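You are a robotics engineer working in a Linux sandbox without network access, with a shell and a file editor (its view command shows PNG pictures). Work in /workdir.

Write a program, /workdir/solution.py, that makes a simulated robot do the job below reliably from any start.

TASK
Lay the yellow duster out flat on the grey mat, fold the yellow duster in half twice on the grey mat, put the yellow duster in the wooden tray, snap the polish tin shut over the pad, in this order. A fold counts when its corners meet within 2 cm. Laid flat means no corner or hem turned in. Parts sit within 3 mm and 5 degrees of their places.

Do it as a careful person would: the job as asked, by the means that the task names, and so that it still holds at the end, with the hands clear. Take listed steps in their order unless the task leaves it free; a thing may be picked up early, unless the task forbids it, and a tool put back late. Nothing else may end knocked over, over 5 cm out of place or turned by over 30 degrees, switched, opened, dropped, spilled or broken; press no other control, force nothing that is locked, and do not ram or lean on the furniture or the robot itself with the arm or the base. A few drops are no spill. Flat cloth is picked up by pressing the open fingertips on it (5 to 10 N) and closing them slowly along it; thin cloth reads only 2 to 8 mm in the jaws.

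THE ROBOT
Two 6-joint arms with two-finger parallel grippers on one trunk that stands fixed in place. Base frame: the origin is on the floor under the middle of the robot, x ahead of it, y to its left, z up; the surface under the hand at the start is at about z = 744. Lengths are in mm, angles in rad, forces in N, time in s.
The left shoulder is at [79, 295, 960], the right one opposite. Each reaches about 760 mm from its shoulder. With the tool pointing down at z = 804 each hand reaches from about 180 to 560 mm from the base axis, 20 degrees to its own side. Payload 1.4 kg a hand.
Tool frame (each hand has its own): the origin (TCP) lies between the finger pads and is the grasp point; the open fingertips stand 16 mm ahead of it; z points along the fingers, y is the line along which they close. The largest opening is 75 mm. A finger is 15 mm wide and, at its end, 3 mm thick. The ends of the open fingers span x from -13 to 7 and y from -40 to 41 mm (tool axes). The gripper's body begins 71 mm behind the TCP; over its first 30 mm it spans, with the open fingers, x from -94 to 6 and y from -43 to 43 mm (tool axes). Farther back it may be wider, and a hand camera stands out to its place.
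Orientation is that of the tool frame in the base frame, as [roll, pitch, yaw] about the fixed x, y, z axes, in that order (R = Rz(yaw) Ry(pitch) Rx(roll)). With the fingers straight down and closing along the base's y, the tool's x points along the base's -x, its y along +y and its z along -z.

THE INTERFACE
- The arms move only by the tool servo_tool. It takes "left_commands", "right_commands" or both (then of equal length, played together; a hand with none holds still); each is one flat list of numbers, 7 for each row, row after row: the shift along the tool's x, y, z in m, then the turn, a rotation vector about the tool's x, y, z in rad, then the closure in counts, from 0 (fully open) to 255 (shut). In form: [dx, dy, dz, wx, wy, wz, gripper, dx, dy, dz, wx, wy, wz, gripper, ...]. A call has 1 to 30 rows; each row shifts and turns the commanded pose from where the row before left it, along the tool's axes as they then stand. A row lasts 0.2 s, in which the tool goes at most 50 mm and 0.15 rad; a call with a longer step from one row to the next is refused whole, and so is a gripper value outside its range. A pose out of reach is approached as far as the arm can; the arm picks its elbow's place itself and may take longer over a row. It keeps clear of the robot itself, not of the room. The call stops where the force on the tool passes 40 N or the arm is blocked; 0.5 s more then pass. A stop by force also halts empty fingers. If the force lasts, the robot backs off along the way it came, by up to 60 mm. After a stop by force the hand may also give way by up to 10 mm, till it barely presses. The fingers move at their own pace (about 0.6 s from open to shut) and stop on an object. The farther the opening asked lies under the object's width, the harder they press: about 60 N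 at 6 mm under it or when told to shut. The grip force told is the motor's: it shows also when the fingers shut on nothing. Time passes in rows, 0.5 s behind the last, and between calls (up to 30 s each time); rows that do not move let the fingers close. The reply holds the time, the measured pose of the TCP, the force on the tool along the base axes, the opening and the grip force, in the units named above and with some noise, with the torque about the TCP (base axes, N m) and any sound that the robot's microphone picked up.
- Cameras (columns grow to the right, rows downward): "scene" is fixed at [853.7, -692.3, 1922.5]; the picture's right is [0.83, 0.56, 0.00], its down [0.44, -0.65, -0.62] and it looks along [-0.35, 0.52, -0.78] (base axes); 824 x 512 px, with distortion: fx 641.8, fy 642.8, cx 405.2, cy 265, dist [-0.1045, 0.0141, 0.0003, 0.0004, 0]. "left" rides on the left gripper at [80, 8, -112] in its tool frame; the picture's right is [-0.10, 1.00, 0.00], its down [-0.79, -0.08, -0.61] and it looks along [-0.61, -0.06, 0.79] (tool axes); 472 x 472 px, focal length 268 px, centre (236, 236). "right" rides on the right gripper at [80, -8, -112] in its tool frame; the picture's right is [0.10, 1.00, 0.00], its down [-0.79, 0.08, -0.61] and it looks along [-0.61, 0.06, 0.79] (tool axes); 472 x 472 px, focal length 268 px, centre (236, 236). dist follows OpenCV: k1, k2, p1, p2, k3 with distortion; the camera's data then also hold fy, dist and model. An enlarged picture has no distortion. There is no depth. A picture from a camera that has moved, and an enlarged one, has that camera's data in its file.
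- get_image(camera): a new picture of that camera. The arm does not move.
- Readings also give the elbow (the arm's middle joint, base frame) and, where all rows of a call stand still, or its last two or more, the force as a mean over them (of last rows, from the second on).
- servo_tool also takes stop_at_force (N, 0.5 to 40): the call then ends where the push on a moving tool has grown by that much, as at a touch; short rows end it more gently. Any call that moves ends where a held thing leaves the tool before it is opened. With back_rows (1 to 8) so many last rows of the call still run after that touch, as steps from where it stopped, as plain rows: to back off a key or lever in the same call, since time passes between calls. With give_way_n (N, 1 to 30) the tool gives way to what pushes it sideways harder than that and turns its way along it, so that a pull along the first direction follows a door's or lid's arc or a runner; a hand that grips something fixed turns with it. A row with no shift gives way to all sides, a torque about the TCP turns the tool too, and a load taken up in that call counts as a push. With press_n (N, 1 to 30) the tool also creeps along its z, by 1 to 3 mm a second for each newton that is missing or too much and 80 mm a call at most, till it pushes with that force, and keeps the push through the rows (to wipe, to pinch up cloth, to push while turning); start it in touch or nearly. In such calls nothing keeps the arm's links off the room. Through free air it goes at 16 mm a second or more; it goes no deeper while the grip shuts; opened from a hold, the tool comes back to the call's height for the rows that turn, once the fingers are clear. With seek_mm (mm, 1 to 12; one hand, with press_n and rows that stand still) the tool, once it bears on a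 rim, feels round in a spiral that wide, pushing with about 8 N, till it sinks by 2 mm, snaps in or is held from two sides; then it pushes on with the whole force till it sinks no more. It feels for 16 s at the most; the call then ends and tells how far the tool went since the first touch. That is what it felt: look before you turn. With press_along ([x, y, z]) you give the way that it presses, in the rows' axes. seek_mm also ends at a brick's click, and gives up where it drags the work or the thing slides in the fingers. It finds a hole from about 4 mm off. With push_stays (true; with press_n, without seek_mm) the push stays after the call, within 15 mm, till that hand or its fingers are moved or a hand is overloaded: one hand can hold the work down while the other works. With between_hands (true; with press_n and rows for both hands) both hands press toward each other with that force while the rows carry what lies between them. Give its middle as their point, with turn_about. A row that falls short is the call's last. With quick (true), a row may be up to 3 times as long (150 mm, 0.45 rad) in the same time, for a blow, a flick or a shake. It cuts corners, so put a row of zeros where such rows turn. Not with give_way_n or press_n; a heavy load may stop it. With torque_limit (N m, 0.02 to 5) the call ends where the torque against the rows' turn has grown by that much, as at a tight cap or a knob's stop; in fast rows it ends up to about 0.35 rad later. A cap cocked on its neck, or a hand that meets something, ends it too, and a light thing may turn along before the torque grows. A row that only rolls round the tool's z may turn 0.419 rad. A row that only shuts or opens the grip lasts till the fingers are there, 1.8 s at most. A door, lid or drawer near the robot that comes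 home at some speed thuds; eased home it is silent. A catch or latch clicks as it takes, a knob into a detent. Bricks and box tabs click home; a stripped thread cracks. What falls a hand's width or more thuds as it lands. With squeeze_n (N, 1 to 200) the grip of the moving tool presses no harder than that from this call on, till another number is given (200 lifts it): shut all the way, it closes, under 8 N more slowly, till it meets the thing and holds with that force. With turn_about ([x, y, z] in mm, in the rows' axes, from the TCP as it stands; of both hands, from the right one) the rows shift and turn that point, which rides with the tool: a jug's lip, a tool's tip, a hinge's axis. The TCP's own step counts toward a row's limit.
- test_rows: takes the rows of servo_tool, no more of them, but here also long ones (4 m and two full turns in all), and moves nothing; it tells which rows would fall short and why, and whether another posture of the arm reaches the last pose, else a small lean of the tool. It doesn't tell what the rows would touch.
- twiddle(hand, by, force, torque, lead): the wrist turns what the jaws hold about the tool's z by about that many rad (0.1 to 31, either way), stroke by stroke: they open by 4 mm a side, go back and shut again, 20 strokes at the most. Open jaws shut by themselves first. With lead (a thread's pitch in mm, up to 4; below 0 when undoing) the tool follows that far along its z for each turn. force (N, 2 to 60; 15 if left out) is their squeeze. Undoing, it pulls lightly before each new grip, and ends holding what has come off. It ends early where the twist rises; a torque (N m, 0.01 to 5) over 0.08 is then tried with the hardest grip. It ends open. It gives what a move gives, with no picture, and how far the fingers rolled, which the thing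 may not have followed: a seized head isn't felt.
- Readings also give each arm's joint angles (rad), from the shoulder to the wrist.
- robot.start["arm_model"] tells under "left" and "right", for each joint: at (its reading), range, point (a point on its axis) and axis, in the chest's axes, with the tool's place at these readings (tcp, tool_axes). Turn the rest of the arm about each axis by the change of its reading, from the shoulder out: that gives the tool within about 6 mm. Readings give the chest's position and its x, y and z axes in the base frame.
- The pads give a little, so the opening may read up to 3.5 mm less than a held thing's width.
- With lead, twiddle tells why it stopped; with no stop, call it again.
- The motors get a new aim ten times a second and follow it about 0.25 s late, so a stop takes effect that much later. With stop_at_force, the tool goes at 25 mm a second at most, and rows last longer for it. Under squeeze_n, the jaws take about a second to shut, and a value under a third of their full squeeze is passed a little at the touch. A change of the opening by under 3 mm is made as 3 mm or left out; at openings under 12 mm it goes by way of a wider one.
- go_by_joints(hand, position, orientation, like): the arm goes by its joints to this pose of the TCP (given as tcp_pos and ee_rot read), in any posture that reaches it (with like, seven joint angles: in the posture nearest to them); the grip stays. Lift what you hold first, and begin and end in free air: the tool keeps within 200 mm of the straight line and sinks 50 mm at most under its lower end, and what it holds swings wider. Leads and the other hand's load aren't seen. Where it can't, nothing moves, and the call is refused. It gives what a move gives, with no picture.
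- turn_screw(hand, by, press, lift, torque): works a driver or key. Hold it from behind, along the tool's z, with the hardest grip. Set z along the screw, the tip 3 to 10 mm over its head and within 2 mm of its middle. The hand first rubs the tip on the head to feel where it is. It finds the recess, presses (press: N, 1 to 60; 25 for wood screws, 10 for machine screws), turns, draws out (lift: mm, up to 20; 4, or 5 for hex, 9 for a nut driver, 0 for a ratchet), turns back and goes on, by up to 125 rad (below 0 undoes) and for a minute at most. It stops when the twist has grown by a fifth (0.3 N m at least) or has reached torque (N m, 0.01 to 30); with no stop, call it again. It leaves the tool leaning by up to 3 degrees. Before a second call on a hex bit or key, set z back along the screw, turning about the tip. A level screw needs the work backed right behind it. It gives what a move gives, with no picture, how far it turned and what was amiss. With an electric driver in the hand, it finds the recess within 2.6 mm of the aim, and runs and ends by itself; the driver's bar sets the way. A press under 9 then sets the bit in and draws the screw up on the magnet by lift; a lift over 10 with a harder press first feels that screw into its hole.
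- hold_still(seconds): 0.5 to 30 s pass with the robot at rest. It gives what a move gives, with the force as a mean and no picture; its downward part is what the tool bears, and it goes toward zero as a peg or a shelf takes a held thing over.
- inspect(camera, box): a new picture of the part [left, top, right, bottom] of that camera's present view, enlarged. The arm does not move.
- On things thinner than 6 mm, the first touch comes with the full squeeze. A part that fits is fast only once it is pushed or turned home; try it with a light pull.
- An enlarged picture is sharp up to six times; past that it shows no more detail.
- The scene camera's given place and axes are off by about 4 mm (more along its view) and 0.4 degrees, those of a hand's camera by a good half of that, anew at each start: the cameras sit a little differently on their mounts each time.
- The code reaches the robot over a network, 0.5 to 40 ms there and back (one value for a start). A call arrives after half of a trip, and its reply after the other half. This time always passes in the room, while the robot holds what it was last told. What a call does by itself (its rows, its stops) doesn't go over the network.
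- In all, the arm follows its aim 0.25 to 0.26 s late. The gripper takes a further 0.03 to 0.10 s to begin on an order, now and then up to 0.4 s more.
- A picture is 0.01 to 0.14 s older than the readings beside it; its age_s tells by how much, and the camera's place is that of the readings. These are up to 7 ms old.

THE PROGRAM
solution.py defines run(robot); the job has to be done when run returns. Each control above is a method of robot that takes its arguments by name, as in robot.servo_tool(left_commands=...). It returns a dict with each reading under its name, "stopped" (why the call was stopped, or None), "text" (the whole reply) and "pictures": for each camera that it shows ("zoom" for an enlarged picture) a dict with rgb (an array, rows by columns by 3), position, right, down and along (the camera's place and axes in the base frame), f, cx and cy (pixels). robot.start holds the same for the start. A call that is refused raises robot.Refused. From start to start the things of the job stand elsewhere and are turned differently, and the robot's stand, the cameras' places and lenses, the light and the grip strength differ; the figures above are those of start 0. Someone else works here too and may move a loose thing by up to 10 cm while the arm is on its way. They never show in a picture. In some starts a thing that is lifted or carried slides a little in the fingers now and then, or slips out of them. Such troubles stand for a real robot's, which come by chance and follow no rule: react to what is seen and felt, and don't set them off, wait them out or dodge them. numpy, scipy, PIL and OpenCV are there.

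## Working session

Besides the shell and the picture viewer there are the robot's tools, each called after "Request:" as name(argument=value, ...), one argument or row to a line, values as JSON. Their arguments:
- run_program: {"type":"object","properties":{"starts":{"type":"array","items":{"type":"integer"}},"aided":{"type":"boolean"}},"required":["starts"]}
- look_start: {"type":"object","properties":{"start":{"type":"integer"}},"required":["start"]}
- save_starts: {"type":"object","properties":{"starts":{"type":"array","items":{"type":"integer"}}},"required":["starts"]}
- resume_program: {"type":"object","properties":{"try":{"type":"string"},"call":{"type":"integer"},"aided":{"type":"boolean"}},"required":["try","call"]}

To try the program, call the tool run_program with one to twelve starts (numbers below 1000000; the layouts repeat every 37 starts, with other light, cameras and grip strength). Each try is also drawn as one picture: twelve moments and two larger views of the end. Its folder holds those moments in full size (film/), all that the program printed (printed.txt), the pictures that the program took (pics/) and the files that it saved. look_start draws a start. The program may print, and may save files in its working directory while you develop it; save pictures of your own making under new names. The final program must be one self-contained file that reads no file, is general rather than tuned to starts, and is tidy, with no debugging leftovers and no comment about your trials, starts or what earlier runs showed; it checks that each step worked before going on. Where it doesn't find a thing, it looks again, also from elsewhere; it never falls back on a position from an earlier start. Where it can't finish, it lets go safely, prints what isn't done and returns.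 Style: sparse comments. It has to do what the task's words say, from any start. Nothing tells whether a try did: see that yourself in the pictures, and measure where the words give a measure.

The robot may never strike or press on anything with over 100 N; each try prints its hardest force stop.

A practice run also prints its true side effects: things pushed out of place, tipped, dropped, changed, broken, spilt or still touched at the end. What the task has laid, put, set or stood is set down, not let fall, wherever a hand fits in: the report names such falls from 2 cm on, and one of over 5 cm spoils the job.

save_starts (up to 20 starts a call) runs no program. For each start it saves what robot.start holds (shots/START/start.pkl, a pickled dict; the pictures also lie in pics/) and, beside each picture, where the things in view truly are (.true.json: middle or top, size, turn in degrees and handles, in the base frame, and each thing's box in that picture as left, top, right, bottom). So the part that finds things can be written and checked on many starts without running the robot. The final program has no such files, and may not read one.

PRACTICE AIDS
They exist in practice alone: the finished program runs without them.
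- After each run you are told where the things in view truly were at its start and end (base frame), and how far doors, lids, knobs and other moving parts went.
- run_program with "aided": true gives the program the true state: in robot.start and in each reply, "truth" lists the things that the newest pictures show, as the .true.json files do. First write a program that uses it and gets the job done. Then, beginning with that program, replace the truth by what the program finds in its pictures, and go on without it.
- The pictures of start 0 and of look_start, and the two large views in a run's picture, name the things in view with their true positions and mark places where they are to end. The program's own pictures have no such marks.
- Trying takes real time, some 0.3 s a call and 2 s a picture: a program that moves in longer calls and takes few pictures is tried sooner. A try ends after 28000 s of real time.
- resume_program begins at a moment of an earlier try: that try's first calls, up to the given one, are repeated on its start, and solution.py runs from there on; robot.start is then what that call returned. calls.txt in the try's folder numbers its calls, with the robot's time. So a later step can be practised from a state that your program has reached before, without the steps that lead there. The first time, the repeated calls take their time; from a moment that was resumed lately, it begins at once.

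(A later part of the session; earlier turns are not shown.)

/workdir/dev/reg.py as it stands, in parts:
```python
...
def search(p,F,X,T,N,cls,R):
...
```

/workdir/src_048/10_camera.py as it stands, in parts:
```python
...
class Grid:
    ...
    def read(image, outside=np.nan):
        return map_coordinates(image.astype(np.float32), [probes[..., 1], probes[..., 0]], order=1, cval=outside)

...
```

View /workdir/view/a.jpg

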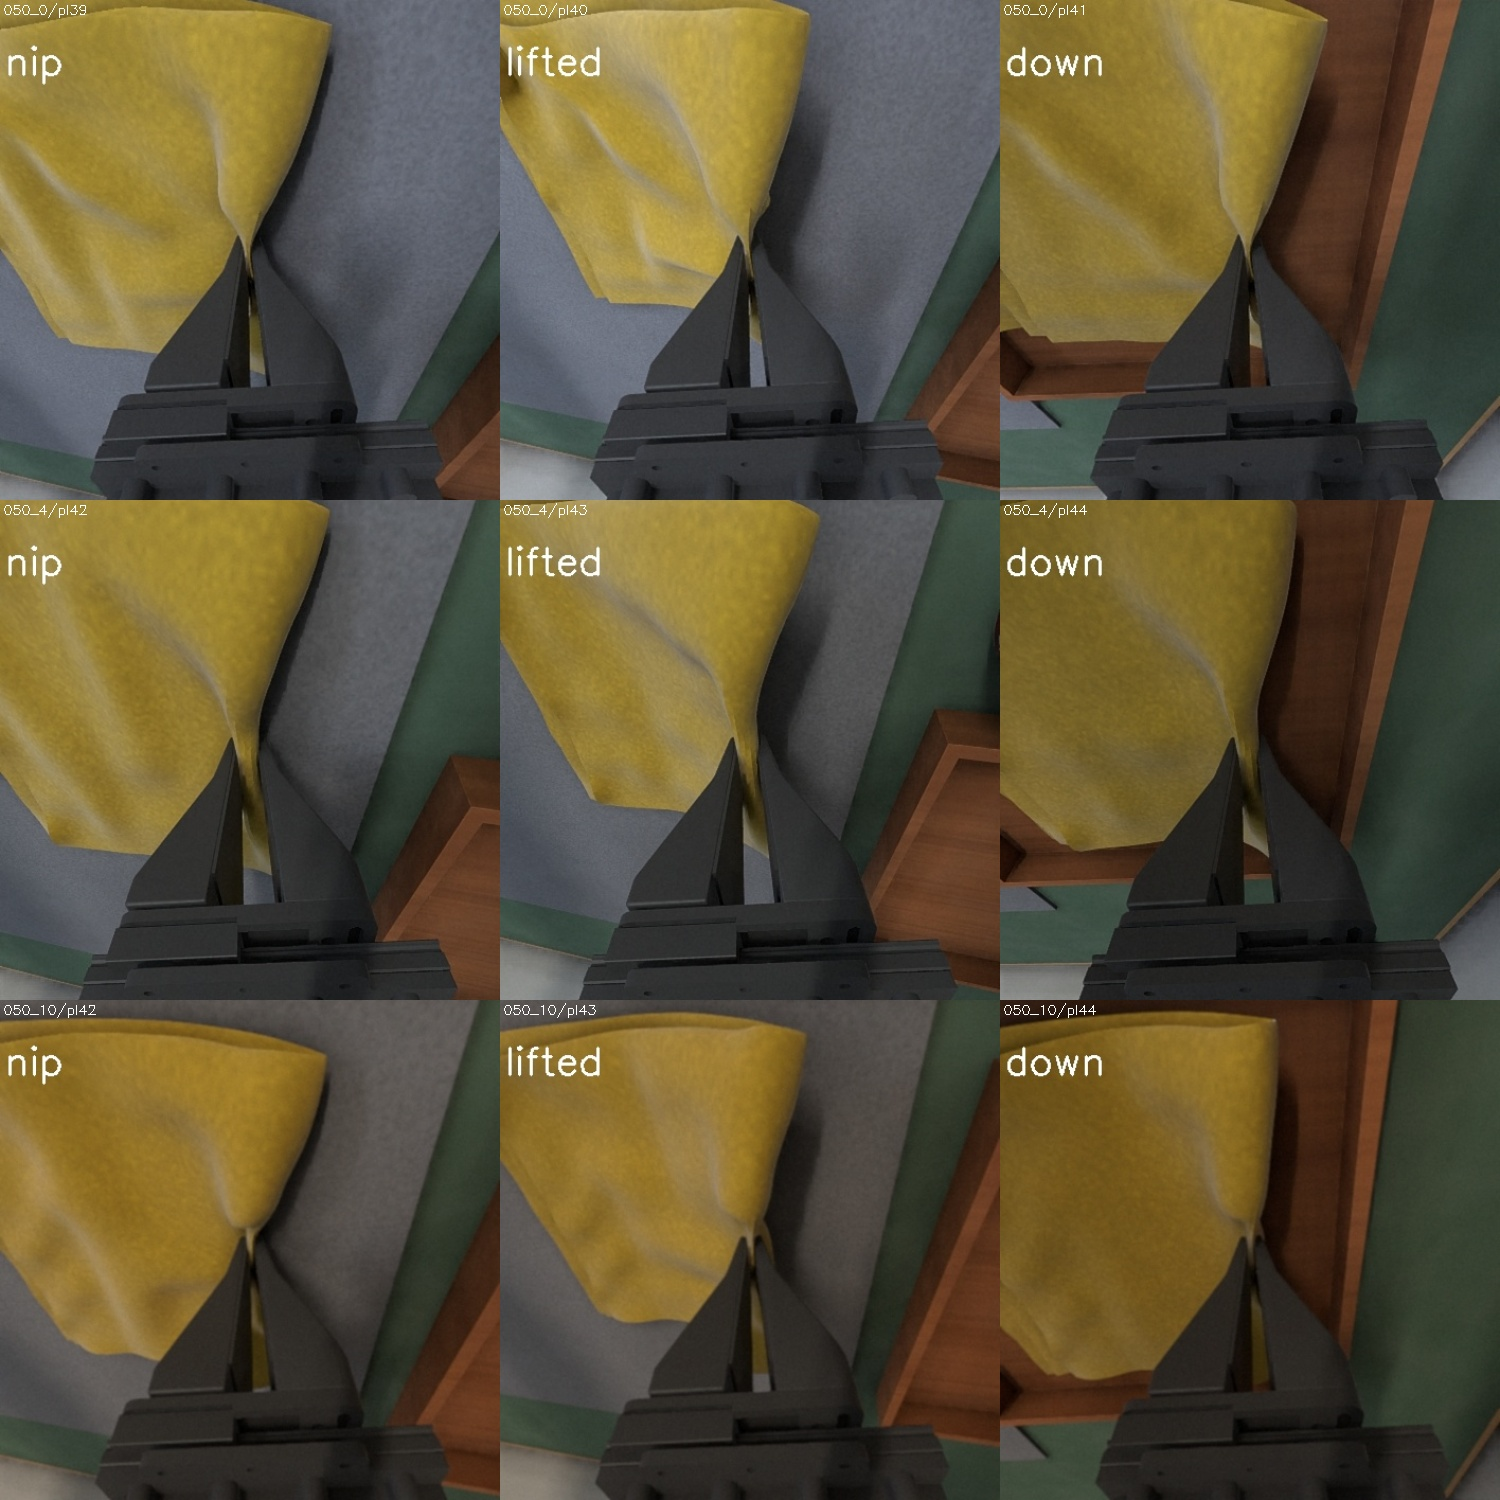

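```bash
cd /workdir; cat > dev/sc.py <<'E'
import glob,re,sys
for f in sorted(glob.glob('runs/0[3-9]*/log.txt')):
    if f[5:8]<sys.argv[1]: continue
    L=open(f).read().split('\n')
    for i,l in enumerate(L):
        if l.startswith('NIP right') and any('gather' in x for x in L[i-4:i]):
            g=[re.findall(r'-?\d+\.?\d*',x) for x in L[i-11:i] if 'gather' in x]
            nx=next((x for x in L[i+1:i+16] if 'pairs' in x and (x.startswith('ENDS') or 'raised' in x)),None)
            p=re.search(r'pairs \[(.*?)\]',nx).group(1) if nx else '?'
            try: m=max(map(float,p.split()))
            except: m=-1
            print(f[5:-8],'OK ' if 0<m<40 else 'BAD',int(m),l.split()[3],re.search(r'att \[(.*?)\]',l).group(1),'|',' ; '.join(' '.join(x[:1]+x[2:]) for x in g))
E
python3 dev/sc.py 030 | cut -c1-200; sed -n 1,108p src/40_bench.py
```

```text
037_start0 OK  17 5.0   2.1 -19.9   6.  | 29.7 -0.48 ; 21.2 -1.32 ; 11.8 -1.24 ; 5.0 0.3
038_start0 OK  10 5.4   2.1 -17.1   7.  | 29.8 -0.75 ; 21.1 -1.23 ; 11.2 -1.07 ; 5.4 -1.26
039_start0 BAD 177 8.2 25.8 -1.1 87.5 | 27.5 0.2 ; 19.4 0.56 ; 11.8 0.43 ; 8.2 -3.88
040_start0 BAD 50 4.5 25.8 -1.1 87.5 | 26.7 0.69 -0.86 2.75 ; 19.0 1.06 -0.51 3.41 ; 11.6 0.98 -0.31 3.38 ; 4.5 0.81 0.28 3.21
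041_start0 BAD 238 4.3   2.1 -19.9   6.  | 29.6 3.55 3.79 ; 21.0 2.58 4.02 ; 12.9 -1.91 5.96 ; 4.4 -5.9 8.17
042_start0 OK  10 5.2  -0.6 -20.2   5.5 | 31.5 0.2 1.17 ; 20.9 0.72 0.64 ; 12.8 -0.34 -0.71 ; 5.2 -1.11 -1.56
045_start0 OK  23 2.3  -0.2 -20.2   6.5 | 31.9 -0.53 2.11 ; 20.1 -0.29 1.47 ; 11.2 0.23 1.04 ; 2.3 1.91 0.07
045_start10 OK  9 2.5   0.1 -17.4   8.6 | 32.8 1.32 6.22 ; 22.7 3.68 4.03 ; 12.3 -4.95 3.31 ; 2.5 -7.16 4.04
045_start19 OK  24 3.6   0.8 -25.9   7.1 | 31.2 0.94 2.14 ; 21.1 0.06 0.76 ; 11.7 -0.28 0.12 ; 3.6 -0.25 -1.02
045_start29 OK  38 2.2  -0.1 -17.4   8.  | 31.0 -0.58 2.57 ; 21.0 -0.72 1.97 ; 11.1 -1.15 1.47 ; 2.2 -0.3 1.09
045_start5 OK  26 6.6  -0.1 -17.4   7.9 | 31.4 -0.37 2.85 ; 20.1 0.22 1.94 ; 13.5 -1.33 1.08 ; 6.6 -2.2 0.82
046_start0 BAD 223 2.1  -0.  -20.2   7.  | 31.7 -0.43 1.11 ; 22.8 -0.34 0.19 ; 11.3 0.4 -0.23 ; 2.1 -0.11 -1.2
046_start5 OK  7 6.3  -0.  -17.4   8.3 | 31.0 0.29 2.34 ; 21.8 -0.58 1.71 ; 11.6 -0.65 1.11 ; 6.3 -1.18 0.57
047_start5 BAD 233 8.6  -3.2 -17.8   7.8 | 28.4 1.46 3.51 ; 21.8 -0.9 2.55 ; 12.5 -2.0 1.8 ; 8.6 -3.14 1.43
048_start5 OK  13 3.0   2.6 -17.    8.7 | 29.0 1.73 4.39 ; 20.1 0.54 5.29 ; 11.2 -1.44 6.82 ; 3.0 -4.49 7.46
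049_start0 BAD 64 2.1   2.3 -19.9   6.7 | 28.9 2.29 3.63 ; 20.4 0.81 4.73 ; 12.9 -4.01 6.69 ; 6.3 -2.26 6.48
049_start2 OK  17 2.0   2.8 -19.9   7.9 | 29.0 2.73 4.46 ; 20.8 0.98 4.99 ; 11.8 -5.14 7.9 ; 2.0 -7.12 8.65
049_start22 OK  29 2.4   2.5 -17.    8.3 | 29.4 1.5 3.6 ; 18.5 -0.4 4.6 ; 11.9 -2.59 6.41 ; 2.4 -4.61 7.12
049_start29 BAD 63 3.3   2.7 -19.9   7.8 | 28.9 3.64 4.14 ; 20.2 0.2 4.53 ; 11.5 -0.32 5.73 ; 3.3 0.76 6.91
049_start5 OK  14 4.0   2.5 -17.    8.2 | 29.0 3.3 4.42 ; 20.8 -0.99 4.84 ; 13.2 -7.17 7.66 ; 4.0 -5.96 8.54
049_start9 OK  10 5.6   3.  -19.8   8.7 | 28.7 -0.27 4.21 ; 18.5 -0.15 5.17 ; 11.9 -0.67 6.01 ; 5.6 -1.71 6.02
050_start0 OK  13 2.8  1.  -8.5  6.5 | 31.4 3.93 6.1 0.91 ; 22.9 5.53 6.3 1.3 ; 11.3 -15.46 10.56 2.37 ; 2.8 -13.44 12.92 -0.89
050_start10 OK  12 2.2  0.9 -5.7  9.4 | 30.8 2.87 6.95 1.01 ; 22.4 5.09 7.82 1.36 ; 12.6 -7.31 9.85 1.49 ; 2.2 -19.33 14.13 -0.35
050_start19 BAD 62 1.8   3.7 -25.5   8.3 | 31.2 4.03 4.08 0.41 ; 20.0 1.23 5.82 0.56 ; 13.0 -6.06 8.07 0.0 ; 1.8 -6.84 8.72 0.92
050_start2 BAD 69 1.8  1.5 -8.5  9.8 | 31.4 3.06 7.11 0.96 ; 22.0 6.32 7.19 1.03 ; 14.2 -13.67 10.81 1.64 ; 1.8 -9.29 12.23 -1.69
050_start22 BAD 79 1.8  1.4 -8.5  9.1 | 30.8 4.91 5.02 1.2 ; 22.0 9.59 4.23 -0.46 ; 13.6 -0.12 6.33 -0.42 ; 1.8 -10.04 9.47 0.34
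050_start22 BAD 89 1.8  0.9 -5.7  9.1 | 30.4 4.83 5.85 1.11 ; 21.3 8.57 5.78 1.23 ; 12.2 -8.23 9.02 2.11 ; 1.8 -20.35 13.63 1.75
050_start29 BAD 74 1.8  0.8 -5.7  8.2 | 31.0 4.72 5.92 0.84 ; 22.9 5.6 6.09 0.97 ; 11.4 -9.23 9.84 0.91 ; 1.8 -18.64 13.67 0.8
050_start3 BAD -1 0.0  1.  -5.6 10.1 | 30.7 3.57 5.79 0.86 ; 22.3 6.04 6.48 1.37 ; 10.5 -2.12 8.16 2.07 ; 0.0 -25.1 14.59 2.96
050_start3 BAD -1 0.0  1.  -5.6 10.1 | 30.4 4.28 6.12 1.15 ; 22.3 7.03 6.35 2.01 ; 13.3 -6.41 8.5 0.64 ; 0.0 -19.04 13.88 2.07
050_start3 BAD -1 0.0  1.  -5.6 10.1 | 30.7 4.45 6.06 1.01 ; 22.3 6.49 5.95 1.67 ; 13.6 -4.4 8.61 2.05 ; 0.0 -26.8 15.02 1.23
050_start4 OK  15 4.7  1.2 -8.5  7.9 | 30.9 4.09 6.51 0.95 ; 22.8 6.74 6.95 1.59 ; 13.0 -15.44 11.83 1.59 ; 4.7 -13.78 13.65 -0.83
050_start5 BAD 58 5.9  0.7 -5.7  7.5 | 30.7 2.92 6.89 1.07 ; 19.8 8.07 6.73 1.37 ; 13.2 -10.68 10.47 1.83 ; 5.9 -15.3 12.85 0.41
050_start9 OK  6 3.8   2.  -14.2   7.9 | 30.8 3.61 4.82 0.86 ; 19.6 9.62 5.0 0.11 ; 13.3 -1.12 6.12 0.08 ; 3.8 -7.86 9.02 0.25
# ---------------------------------------------------------------- the workplace

ARM_SPREAD = vec(*[0.03] * 6, *[6] * 3, *[0.004] * 3, *[2] * 3)
PARKED = {LEFT: (vec(330, 330, 1040), tool(0, 0.2), OPEN), RIGHT: (vec(330, -330, 1040), tool(0, 0.2), OPEN)}
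STAY = (None, None, None)


class Bench:
    """The robot at the table, and where the mat lies."""

    def __init__(self, robot):
        self.rig = Rig(robot)
        self.mat = self.work = None
        self.usual = {}

    def find_mat(self):
        rig = self.rig
        for attempt in range(3):
            view = rig.masked(View(rig.picture(SCENE)), SCENE)
            rough = rough_mat(view)

            def model(x):
                return [(view.moved(turn(x[:3]), view.position, x[3:6]), Frame(rough.origin + x[6:8], rough.yaw + x[8]))]

            fit, support = fit_to_rim(model, vec(*[0.005] * 3, *[4] * 3, 30, 30, 0.1), (14, 6, 3), 0.5)
            if support >= 25:
                rig.scene_error, self.mat = fit[:6], model(fit)[0][1]
                rig.mat, self.work = self.mat, Frame((0, 0), self.mat.yaw)
                return
            rig.go({hand: (tip + [-70, 0, 60 * attempt], R, grip) for hand, (tip, R, grip) in PARKED.items()})
        raise Setback('the grey mat is not in sight')

    def calibrate(self):
        """Learns how each arm's readings are off, from several views of the mat's edges."""
        rig = self.rig
        tours = {LEFT: [(170, 200, 300, 0.4), (-20, 250, 240, -0.3), (60, 330, 380, 0.2), (100, 150, 400, -0.3)],
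                 RIGHT: [(170, -190, 300, -0.3), (-80, -220, 240, 0.4), (130, 130, 330, 0.0), (60, -150, 420, 0.2)]}
        seen = {hand: [] for hand in HANDS}
        for stops in zip(*tours.values()):
            goals = {}
            for hand, (x, y, height, swing) in zip(tours, stops):
                target = at(self.mat.world((x, y)), MAT_Z)
                goals[hand] = (*rig.viewpoint(hand, target, height, bearing(hand, target) + swing), OPEN)
            rig.move(goals, rest=1)
            for hand in HANDS:
                seen[hand].append((rig.masked(View(rig.picture(hand)), hand), rig.reading(hand)))
        for hand in HANDS:
            def model(x):
                return [(rig.corrected(view, hand, reading, x), self.mat) for view, reading in seen[hand]]

            errors, support = fit_to_rim(model, ARM_SPREAD, (36, 16, 6, 3), 0.7)
            note('calibrated', hand, np.degrees(errors[:6]), errors[6:9], np.degrees(errors[9:12]), errors[12:], support)
            if support < 80:
                raise Setback("the mat's edges are not in sight")
            rig.errors[hand] = self.usual[hand] = errors

    def sighted(self, hand):
        """The hand's view; the mat's edges in it tell how the arm is off in this posture."""
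        rig = self.rig
        view, reading = View(rig.picture(hand)), rig.reading(hand)
        view.hidden = rig.masked(rig.corrected(view, hand, reading, rig.errors[hand]), hand).hidden

        def errors(change):
            return self.usual[hand] + np.r_[change, np.zeros(6)]

        change, support = fit_to_rim(lambda x: [(rig.corrected(view, hand, reading, errors(x)), self.mat)],
                                     vec(*[0.008] * 6, *[2] * 3), (12, 4), 0.7)
        rig.errors[hand] = self.usual[hand] #dev
        before = rig.pose(hand) #dev
        rig.errors[hand] = errors(change * (support >= 20))
        note('  sighted', hand, support, rig.tip(hand) - before[0], 57.3 * before[1] @ turn_between(before[1], rig.pose(hand)[1]))
        return rig.corrected(view, hand, reading, rig.errors[hand])

    def on_mat(self, points, margin=0):
        return (abs(self.mat.local(points)) < MAT_HALF - margin).all()

    def clears(self, tip, R):
        """Whether the hand keeps off the mat and off what stands beside it."""
        parts = tip + (np.vstack([PALM, box((-100, 10), (-66, 66), (-101, -200)), HAND_CAMERA]) - TIP) @ R.T
        side = self.mat.local(parts)[:, 1]
        return (parts[:, 2] - MAT_Z > np.select([side > MAT_HALF[1] + 15, side < -MAT_HALF[1] - 55], [36, 155], 12)).all()

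    def overlook(self, hand, point, height=420):
        target = at(point, MAT_Z)
        return (*self.rig.viewpoint(hand, target, height, bearing(hand, target) / 2), OPEN)

    def scene_view(self, xs=(-300, 300), ys=(-290, 520)):
        return self.rig.zoom_on([at(self.mat.world(corner), MAT_Z) for corner in itertools.product(xs, ys)])

    def press(self, hand, goal=STAY, rows=5, force=8, **options):
        """Presses straight down while the rows run."""
        down = [round(float(v), 3) for v in -UP @ self.rig.pose(hand)[1]]
        return self.rig.move({hand: goal}, rows=rows, press_n=force, press_along=down, **options)

    def touch(self, hand, force=8):
        """Sinks until the fingertips bear on something, and tells at what height."""
        for _ in range(4):
            before = self.rig.tip(hand)[2]
            self.press(hand, force=force)
            if self.rig.force(hand)[2] > force / 2 or abs(self.rig.tip(hand)[2] - before) < 1:
                break
        return self.rig.tip(hand)[2]

    def park(self, hands=HANDS):
        rig = self.rig
        rig.go({hand: [(at(rig.tip(hand), max(rig.tip(hand)[2], 900)), None, None), PARKED[hand]] for hand in hands})
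```

```bash
cd /workdir; cat src/20_rig.py; sed -n 52,186p src/60_duster.py
```

```text
# ---------------------------------------------------------------- the robot

def box(xs, ys, zs):
    return np.array(list(itertools.product(xs, ys, zs)), float)


def closure(gap):
    return 255 * (1 - gap / FULL_GAP)


SHUT, OPEN = 255.0, 0.0
TRUNK_PLATE = box((-30, 175), (-410, 410), (805, 860))
HAND_BODY = box((-100, 10), (-66, 66), (-62, -200))
PALM = box((-94, 6), (-43, 43), (-71,))
HAND_CAMERA = box((0, 105), (-32, 32), (-92, -150))
FINGER = np.vstack([box((-14, 8), (-1, 5), (18,)), box((-50, 8), (-1, 28), (-62,))])
EYE = vec(80, 0, -112)
WALLS = vec(450, 664)


class Rig:
    """The robot, with its readings corrected by what the cameras showed."""

    def __init__(self, robot):
        self.robot, self.state = robot, robot.start
        self.errors = {hand: np.zeros(15) for hand in HANDS}
        self.scene_error, self.mat = np.zeros(6), None
        self.scene = View(robot.start['pictures'].get(SCENE) or self.picture(SCENE))
        self.grip = {hand: SHUT if self.state[hand + '_grasp_force'] > 5 else closure(self.gap(hand))
                     for hand in HANDS}

    def gap(self, hand):
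        return float(np.clip(self.state[hand + '_finger_gap'], 0, FULL_GAP))

    def force(self, hand):
        return np.array(self.state[hand + '_contact_force'], float)

    def torque(self, hand):
        return np.array(self.state[hand + '_torque'], float)

    def reading(self, hand):
        R = Rotation.from_euler('xyz', self.state[hand + '_ee_rot']).as_matrix()
        return self.state[hand + '_tcp_pos'] + R @ TIP, R

    def pose(self, hand):
        tip, R = with_offsets(hand, *self.reading(hand), self.errors[hand][:6])
        return tip + self.errors[hand][6:9], R

    def tip(self, hand):
        return self.pose(hand)[0]

    def as_read(self, hand, tip, R):
        return with_offsets(hand, tip - self.errors[hand][6:9], R, -self.errors[hand][:6])

    def reaches(self, hand, tip, R, margin=0.05):
        parts = tip + (np.vstack([EYE, PALM]) - TIP) @ R.T
        if ((parts[:, 0] < [208] + [186] * len(PALM)) & (parts[:, 2] < 895)).any() or posture(hand, tip, R)[2] < 0:
            return False
        return posture(hand, *self.as_read(hand, tip, R))[2] > margin

    def fits(self, hand, tip, R, margin=0.05, leeway=0):
        """Whether the arm reaches the pose and keeps off the walls behind the table and at its left."""
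        parts = tip + (np.vstack([HAND_BODY, HAND_CAMERA]) - TIP) @ R.T
        farthest = np.vstack([self.mat.local(parts), self.mat.local(posture(hand, tip, R)[0][3]) + 62])
        return (farthest < WALLS + leeway).all() and self.reaches(hand, tip, R, margin)

    def leaned(self, hand, tip, R, margin=0.05):
        """R, leaned away from the shoulder as far as it takes to reach the tip."""
        axis = at(-across(toward(bearing(hand, tip))), 0)
        for angle in np.arange(0, 1.7, 0.025):
            if self.reaches(hand, tip, turn(axis * angle) @ R, margin):
                return turn(axis * angle) @ R
        return R

    def course(self, goals, step, rows, pace):
        """For each hand the (tip, R, grip) that lead through its goals in short steps."""
        paths = {hand: [(*self.pose(hand), self.grip[hand])] for hand in goals}
        for stage in range(max(map(len, goals.values()))):
            legs, count = {}, rows
            for hand, path in paths.items():
                goal = goals[hand][stage] if stage < len(goals[hand]) else (None, None, None)
                tip, R, grip = (old if new is None else new for old, new in zip(path[-1], goal))
                moves = goal[0] is not None or goal[1] is not None
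                start = attitude(hand, *path[-1][:2])
                spin = attitude(hand, tip, self.leaned(hand, tip, R) if moves else R) - start
                legs[hand] = (path[-1][0], start, path[-1][2], tip - path[-1][0], spin, grip - path[-1][2], moves)
                count = max(count, int(np.ceil(max(norm(tip - path[-1][0]) / step, norm(spin) / 0.13) / pace)))
            for hand, (tip, start, grip, shift, spin, squeeze, moves) in legs.items():
                for share in np.arange(1, count + 1) / count:
                    there, turned = tip + shift * share, from_attitude(start + spin * share)
                    paths[hand].append((there, self.leaned(hand, there, turned, 0.02) if moves else turned,
                                        grip + squeeze * share))
        return paths

    def move(self, goals, step=42, rows=1, rest=0, **options):
        """Takes each hand through its (tip, R, grip) goals; None keeps a part as it is."""
        goals = {hand: goal if isinstance(goal, list) else [goal] for hand, goal in goals.items()}
        pace = 3 if options.get('quick') else 1
        paths = self.course(goals, step, rows, pace)
        for hand, path in paths.items():
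            if min(posture(hand, tip, R)[2] for tip, R, _ in path) < -0.2:
                raise Setback(f'the way is out of the {hand} arm\'s reach')
        read = [[(*self.as_read(hand, tip, R), grip) for tip, R, grip in path] for hand, path in paths.items()]
        commands = []
        for before, after in itertools.pairwise(zip(*read)):
            legs = [(R0, tip1 - R1 @ TIP - tip0 + R0 @ TIP, turn_between(R0, R1), np.clip(grip, 0, 255))
                    for (tip0, R0, _), (tip1, R1, grip) in zip(before, after)]
            size = max(max(norm(shift) / 49, norm(spin) / 0.148) for _, shift, spin, _ in legs)
            parts = max(1, int(np.ceil(size / pace)))
            for part in range(parts):
                commands.append([[*(shift @ R @ turn(spin * part / parts) / parts / 1000), *(spin / parts), grip]
                                 for R, shift, spin, grip in legs])
        commands += [[[0] * 6 + row[6:] for row in commands[-1]]] * rest
        for first in range(0, len(commands), 30):
            batch = np.round(commands[first:first + 30], 6)
            self.state = self.robot.servo_tool(
                **{hand + '_commands': batch[:, i].ravel().tolist() for i, hand in enumerate(goals)}, **options)
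            self.grip.update(zip(goals, batch[-1, :, 6]))
            if self.state['stopped']:
                break
        return self.state['stopped']

    def go(self, goals, **options):
        """A move through free air; it has to arrive."""
        goals = {hand: goal if isinstance(goal, list) else [goal] for hand, goal in goals.items()}
        ends = {hand: goal[-1][0] for hand, goal in goals.items() if goal[-1][0] is not None}
        for _ in range(3):
            stopped = self.move(goals, **options)
            if not stopped and all(norm(self.tip(hand) - end) < 30 for hand, end in ends.items()):
                return
            goals = {hand: self.remaining(hand, goal) for hand, goal in goals.items()}
        raise Setback('the arm was stopped on its way')

    def remaining(self, hand, goal):
        placed = [i for i, (tip, _, _) in enumerate(goal) if tip is not None]
        return goal[min(placed, key=lambda i: norm(goal[i][0] - self.tip(hand)), default=0):]

    def settle(self, goals, within=1.5):
        for _ in range(3):
            if all(norm(self.tip(hand) - goal[0]) < within for hand, goal in goals.items()):
                break
            self.move(goals)

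    def picture(self, camera, window=None):
        if window is None:
            return self.robot.get_image(camera=camera)['pictures'][camera]
        return self.robot.inspect(camera=camera, box=[int(v) for v in window])['pictures']['zoom']

    def corrected(self, view, hand, reading, errors):
        tip, R = with_offsets(hand, *reading, errors[:6])
        view = view.moved(turn(reading[1] @ errors[9:12]), view.position, reading[1] @ errors[12:])
        return view.moved(R @ reading[1].T, reading[0], tip + errors[6:9] - reading[0])

    def look(self, camera, window=None):
        view = View(self.picture(camera, window))
        if camera == SCENE:
            view = view.moved(turn(self.scene_error[:3]), view.position, self.scene_error[3:])
        else:
            view = self.corrected(view, camera, self.reading(camera), self.errors[camera])
        return self.masked(view, camera)

    def masked(self, view, camera):
        """Marks where the robot itself stands in the picture."""
        scale = view.focal[0] / 268
        view.hide(TRUNK_PLATE, 4 * scale)
        for hand in HANDS:
            tip, R = self.pose(hand)
            parts = [(FINGER + [0, self.gap(hand) / 2, 0]) * [1, side, 1] for side in (-1, 1)] + [HAND_BODY]
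            for part in parts + [HAND_CAMERA] * (hand != camera):
                view.hide(tip + (part - TIP) @ R.T, scale * (7 if hand == camera else 2))
            if hand != camera:
                cube = box(*[(-50, 50)] * 3)
                for ends in itertools.pairwise(posture(hand, tip, R)[0][:5]):
                    view.hide(np.vstack([end + cube for end in ends]), 1)
        return view

    def zoom_on(self, points):
        """The scene camera's picture of these points."""
        pixels = self.scene.project(points)
        size = self.scene.rgb.shape[1::-1]
        low, high = np.clip(pixels.min(0), 0, np.subtract(size, 60)), np.clip(pixels.max(0), 60, size)
        return self.look(SCENE, [*low, *np.maximum(high, low + 60)])

    def viewpoint(self, hand, target, height, azimuth):
        """A pose from which the hand's camera, about this high above the target, sees it clear of the fingers."""
        options = itertools.product(np.arange(-0.2, 0.9, 0.05), (0.25, 0.15, 0.05), (1, 0.9, 0.8, 0.7))
        for tilt, ahead, scale in sorted(options, key=lambda o: abs(o[0] + 0.1) - 2 * o[1] - 2 * o[2]):
            R, sight = tool(azimuth, tilt), tool(azimuth, tilt + ahead)[:, 2]
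            tip = target + sight * scale * height / sight[2] - R @ (EYE - TIP)
            if self.fits(hand, tip, R, 0.08):
                return tip, R
        raise Setback('the arm cannot look there')


        points = [tip.point for tip in self.look(camera).tips() if tip.angle < 2.1]
        return [min(points + [guess], key=lambda point: 18 if point is guess else norm(point - guess)) for guess in guesses]

    def stance(self, span, y):
        """The hands side by side, each turned as the line between them is, as far as its wrist allows."""
        rig, work = self.rig, self.bench.work
        turned = wrap(work.yaw + np.pi / 2 - heading(rig.tip(LEFT) - rig.tip(RIGHT)))
        stance = {}
        for hand, side in SIDEWAYS.items():
            ahead = bearing(hand, work.world((380, y + side * span / 2)))
            azimuth = np.clip(attitude(hand, *rig.pose(hand))[2] + turned, max(ahead, 0) - 1.6, min(ahead, 0) + 1.6)
            stance[hand] = vec(0, side * span / 2), tool(azimuth)
        return stance

    def square_stance(self, span):
        """The hands side by side, closing across the line between them."""
        rig, yaw = self.rig, self.bench.work.yaw
        return {hand: (vec(0, side * span / 2), tool(yaw + np.pi / 2 * np.sign(wrap(attitude(hand, *rig.pose(hand))[2] - yaw))))
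                for hand, side in SIDEWAYS.items()}

    # spreading

    def spread(self, rounds):
        """Hangs the duster from its nearest tips and trails it over the mat until a whole hem shows, then lays it out."""
        lays, spans = 0, [0]
        for count in range(rounds):
            try:
                outline = self.survey()
                if lays:
                    outline = self.tidy(outline)
                    if self.lies_flat(outline):
                        return outline
                note('SURVEY', *flatness(self, outline))
                tips = [tip for tip in outline.tips() if self.bench.on_mat(tip.point + 15 * tip.inward, (4, 6))]
                hem = self.near_hem(outline, tips) if lays < 2 else None
                lays = lays + 1 if hem else 0
                if hem:
                    self.lay_out(hem, outline)
                    continue
                pair = self.choose_pair(outline, tips, 0.03 * min(max(count - 4, 0), 8), 1.75 if spans[-1] or not count else 0)
                spans.append(norm(pair[LEFT][0].point - pair[RIGHT][0].point) if pair else 0)
                if len(spans) > 3 and np.ptp(spans[-3:]) < 40 and max(spans[-3:]) < SIDE - 20:
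                    spans[-1] = 0
                if spans[-1]:
                    self.trail(pair, outline)
                else:
                    self.fetch(outline, tips, high=count > 0)
            except Setback as setback:
                note('SETBACK', setback)
                self.hands.give_back()
        raise Setback('the duster does not lie flat')

    def lies_flat(self, outline):
        shape = Rectangle(outline, self.bench.work)
        return shape.dent < 13 and shape.misfit(SIDE, SIDE) < 12 and self.bench.on_mat(shape.corners, -4)

    def tidy(self, outline):
        """Pats down the far corners of a duster that is nearly flat, and smooths its near hem."""
        for attempt in range(4):
            shape = Rectangle(outline, self.bench.work)
            if outline.area < 0.9 * SIDE ** 2 or shape.dent > 36:
                break
            note('SURVEY', *flatness(self, outline))
            middle, along = shape.middle(FAR_EDGE)
            side, depth = Frame(middle, heading(along)).local(outline.rim).T
            slack = np.where((depth > 270) & (abs(side) < 160) & outline.sure, SIDE - depth, 0)
            curled = {hand: index for hand, index in zip(HANDS, (3, 2))
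                      if not attempt or attempt < 2 and outline.distance(shape.corners[index]) > 9}
            if slack.max() < 9 and not curled:
                break
            for hand, index in curled.items():
                self.pat_corner(hand, shape.corners[index], shape.inward(index))
            if slack.max() >= 9:
                point = outline.rim[slack.argmax()]
                hand = LEFT if point[1] > -60 else RIGHT
                note('SMOOTH', hand, float(slack.max()), point)
                self.bench.park(set(HANDS) - {hand})
                self.hands.smooth(hand, point, across(along), min(slack.max() + 8, 34))
            outline = self.survey()
        return outline

    def pat_corner(self, hand, corner, inward):
        out, ahead = -unit(inward.sum(0)), bearing(hand, corner)
        R = self.hands.prodding(hand, corner, (ahead, ahead + SIDEWAYS[hand] * np.pi / 2))
        note('PAT', hand, corner, R is not None and np.degrees(attitude(hand, corner, R)))
        if R is not None:
            self.rig.go({hand: [(at(corner - 45 * out, MAT_Z + height), R, closure(2)) for height in (150, 70)]}, rest=1)
            self.hands.pat(hand, self.look(hand).corner(corner, inward), out, R)
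            peek(self.rig, hand, 'patted', at(corner, 750), half=60)
            self.bench.park([hand])

    def near_hem(self, outline, tips):
        """Each hand's corner, if a whole hem lies straight on the near side."""
        work = self.bench.work
        for left, right in itertools.permutations([tip for tip in tips if tip.angle < 2.2], 2):
            line = right.point - left.point
            hem = Frame(left.point, heading(line))
            along, back = hem.local(outline.rim).T
            front = (along > 20) & (along < norm(line) - 20) & (back < 60)
            if abs(norm(line) - SIDE + 10) < 26 and hem.y @ work.x > 0.8 and front.any() and abs(back[front]).max() < 24:
                sides = along[(back > 30) & (back < 70)]
                if len(sides) and abs(sides.min()) < 24 and abs(sides.max() - norm(line)) < 24:
                    return {hand: outline.corner(tip.point, np.array([side * hem.x, hem.y]))
                            for tip, (hand, side) in zip((left, right), SIDEWAYS.items())}
        return None

    def lay_out(self, corners, outline):
        """Flings the duster out by its near corners and draws it onto the mat."""
        hands, front, y = self.hands, self.front, self.middle
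        note('LAY out')
        hem = Frame(corners[LEFT], heading(corners[RIGHT] - corners[LEFT]))
        self.approach(hands.poses_for({hand: hem_pinch(corners[hand], side * hem.x, hem.y, FACING[hand])
                                       for hand, side in SIDEWAYS.items()}), outline)
        for hand, side in SIDEWAYS.items():
            edges = np.array([side * hem.x, hem.y])
            hands.grasp(hand, lambda _: hem_pinch(self.look(hand).corner(corners[hand], edges), *edges, FACING[hand]))
        hands.lift(HANDS, 60)
        stance = self.square_stance(SIDE - 2 * HEM_INSET + 13)
        hands.carry(stance, [(500, y, 365)], rest=3)
        snap(self, 'taut')
        fling = ((590, 370), (675, 370), (715, 355), (680, 285), (600, 195), (front + 190, 130))
        hands.carry(stance, [(x, y, height) for x, height in fling], quick=True)
        hands.carry(stance, [(front + HEM_BITE + x, y, height) for x, height in ((26, 50), (-4, 22), (8, 6))], step=40)
        hands.smooth_out()

    def choose_pair(self, outline, tips, whim, least):
        """The two tips that most likely are neighbouring corners and that the hands can take together."""
        ahead = outline.rim @ self.bench.work.x

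        def worth(tip):
            x = tip.point @ self.bench.work.x
            return tip.quality + min(ahead.max() - x, 220) / 400 + 0.3 * (x < ahead.min() + 25) * (tip.angle < 2.3)

        def merit(left, right):
            return (worth(left) + worth(right) + 0.7 * (left.link(right) + right.link(left))
```

```bash
cd /workdir; python3 - <<'E'
import glob,re,numpy as np
rows=[]
for f in sorted(glob.glob('runs/050*/log.txt')):
    seq=[]
    for l in open(f):
        if 'uneven' in l: seq.append([float(x) for x in re.findall(r'-?\d+\.?\d*',l)])
        elif l.startswith('NIP') :
            if seq: rows.append((f[9:-8],l.split()[1],seq,l))
            seq=[]
        elif l.startswith(('SMOOTH','VIEW')): seq=[]
print(len(rows))
for r in rows[::5]: print(r[0],r[1],r[2],r[3].split()[3],re.search(r'att (.*)',r[3]).group(1))
print('first uneven sd',np.std([r[2][0][0] for r in rows]),'final slope sd',np.std([r[2][-1][1] for r in rows]),'steps',np.bincount([len(r[2]) for r in rows]))
E
sed -n 218,236p runs/050_start0/log.txt | cut -c1-200; sed -n 1,60p runs/050_start10/calls.txt | head -3; grep -n "PACK" runs/050_start{0,4,9,10}/log.txt | cut -c1-120
```

```text
114
start0 right [[-0.81, 0.27], [-0.48, 1.47]] 3.6 [ 3.4 -4.6 36.7]
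start0 left [[0.19, 0.08]] 2.0 [-11.5   0.4 -92. ]
start1 right [[-0.92, -0.33], [0.89, 0.99]] 2.0 [ -2.6  -1.3 -63.2]
start1 right [[-0.73, 0.09], [-0.82, 1.3], [-0.01, 2.63]] 5.2 [ -1.8  -2.2 -38.6]
start1 right [[-0.74, 0.16], [-1.07, 1.11], [-0.82, 2.56], [-0.38, 3.04]] 6.8 [ -7.2 -27.7 -14.6]
start10 left [[-0.96, -0.01], [1.03, 1.36]] 5.9 [  -2.8    0.6 -102.2]
start10 right [[0.62, -0.27], [-0.89, -1.24]] 2.2 [ -2.9  -0.  -89.2]
start16 right [[-0.81, -0.06], [-0.97, 0.91], [-0.66, 2.06], [0.47, 2.31]] 1.9 [ 3.4 -4.6 36.2]
start16 left [[0.42, -0.09]] 0.0 [ -1.3  -2.6 -26.1]
start16 right [[-0.79, 0.29], [-0.45, 1.74]] 1.9 [ -7.3 -15.6 -25.2]
start19 left [[0.35, -0.1]] 2.1 [ -2.9   0.  -90.5]
start2 right [[-0.69, -0.0], [-0.7, 1.09], [-0.87, 2.47], [-0.78, 3.79], [0.61, 4.65]] 4.2 [ -1.2  -2.6 -24.2]
start2 left [[0.26, -0.07]] 2.2 [ -2.9   0.  -90.8]
start22 left [[-0.94, 0.69], [-0.6, 1.96], [0.79, 2.49]] 1.8 [-37.1   3.5 -95.4]
start22 right [[-1.1, 0.42], [0.24, 1.22]] 2.4 [ 2.9  0.  90.4]
start29 left [[0.19, 0.08]] 5.0 [ -2.9  -0.2 -86.6]
start3 right [[-0.95, -0.01], [-0.95, 1.21], [-0.96, 2.7], [-1.0, 3.81], [-0.28, 5.03]] 5.9 [ -1.8  -2.3 -38.1]
start3 left [[1.01, -0.27], [0.89, -1.25], [-0.71, -2.56]] 2.2 [ -2.9  -0.1 -88.7]
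start4 left [[1.06, -0.18], [0.75, -1.15], [0.6, -1.95], [0.65, -3.38], [0.81, -4.87]] 3.4 [ 2.4 -1.5 57.4]
start4 right [[1.13, -0.13], [-0.01, -1.1]] 3.0 [ -2.9  -0.  -89.7]
start5 right [[-0.85, 0.01], [-0.72, 0.81], [0.35, 2.17]] 2.6 [ 1.2 -2.6 23.9]
start9 right [[-0.81, -0.11], [-0.85, 0.99], [-0.74, 2.35], [-0.81, 3.5], [0.2, 4.53]] 5.2 [ 12.3 -12.   45.8]
start9 left [[-0.67, -0.04], [-0.4, 1.19]] 2.1 [ -2.8  -0.6 -78.7]
first uneven sd 0.7716713682152772 final slope sd 2.4143989551352787 steps [ 0 14 38 28 16 18]
VIEW 24 #173 t=209 A=0.52 corners [[509, -22, 750], [513, -26, 745], [503, -383, 745], [503, -378, 751]] open 0.5 top 759.0
  sighted right 20 [ 0.5 -1.2 -1.4] [-0.4 -0.2  0.5]
VIEW 25 #175 t=209 A=0.52 corners [[509, -22, 750], [513, -26, 745], [503, -383, 745], [503, -378, 751]] open 0.5 top 759.0
  #176 servo_tool t=211.6 w=372 2  r[490, -31, 793] F[-2, -2, 0] g40.1
  #177 servo_tool t=212.3 w=373 1  r[492, -29, 770] F[-3, -2, 0] g40.1
  #178 servo_tool t=213.9 w=377 5 {'press_n': 8} r[491, -29, 764] F[0, 0, 8] g40.0
  #179 servo_tool t=215.2 w=379 4 {'press_n': 8} r[492, -30, 762] F[0, 3, 9] g31.4
   gather 31.4 lead 4.0 lag 3.93 slope 6.1 outer 0.91
  #180 servo_tool t=216.6 w=383 4 {'press_n': 8} r[493, -32, 762] F[-1, 6, 9] g22.9
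   gather 22.9 lead 6.75 lag 5.53 slope 6.3 outer 1.3
  #181 servo_tool t=218.5 w=389 4 {'press_n': 8} r[497, -58, 762] F[1, 5, 7] g11.3
   gather 11.3 lead 10.0 lag -15.46 slope 10.56 outer 2.37
  #182 servo_tool t=220.0 w=392 4 {'press_n': 8} r[498, -59, 762] F[2, 2, 9] g2.8
   gather 2.8 lead 0.0 lag -13.44 slope 12.92 outer -0.89
NIP right => 2.8 at [500.6 -32.9] err [ 0.6 -0.1 -0.8] att [ 1.  -8.5  6.5]
PEEK 26 right nip [508.6 -64.5 742.7] 2.8 [2.  1.7 8.8] TRUE [[508, -60, 760], [517, -60, 752], [503, -383, 745], [503, -378, 751]] pairs [12. 12.  8.  8.] all 323 top 761.0
  #184 servo_tool t=221.4 w=396 4  r[484, -101, 802] F[1, 2, 0] g2.8
PEEK 27 right raised peel 0.00 TRUE [[491, -99, 798], [501, -100, 790], [503, -383, 745], [503, -378, 751]] pairs [13. 13.  8.  8.] all 289 top 802.0
CLEAR 43.98
1 0.1 s get_image
2 3.0 s servo_tool
3 3.1 s get_image
runs/050_start0/log.txt:276:PACK lengths [175.8 179.1 175.8 181.3] dent 4.42 strip was [355.2 175.7 353.6 171.2] TRUE [[
runs/050_start4/log.txt:330:PACK lengths [176.9 182.8 179.6 181.4] dent 6.38 strip was [357.4 173.7 353.7 174.5] TRUE [[
runs/050_start9/log.txt:348:PACK lengths [195.  189.7 176.5 176.9] dent 16.26 strip was [351.1 174.1 357.1 168.3] TRUE [
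runs/050_start10/log.txt:331:PACK lengths [179.8 179.2 178.3 181.6] dent 6.31 strip was [356.7 169.8 353.9 170.2] TRUE [
```

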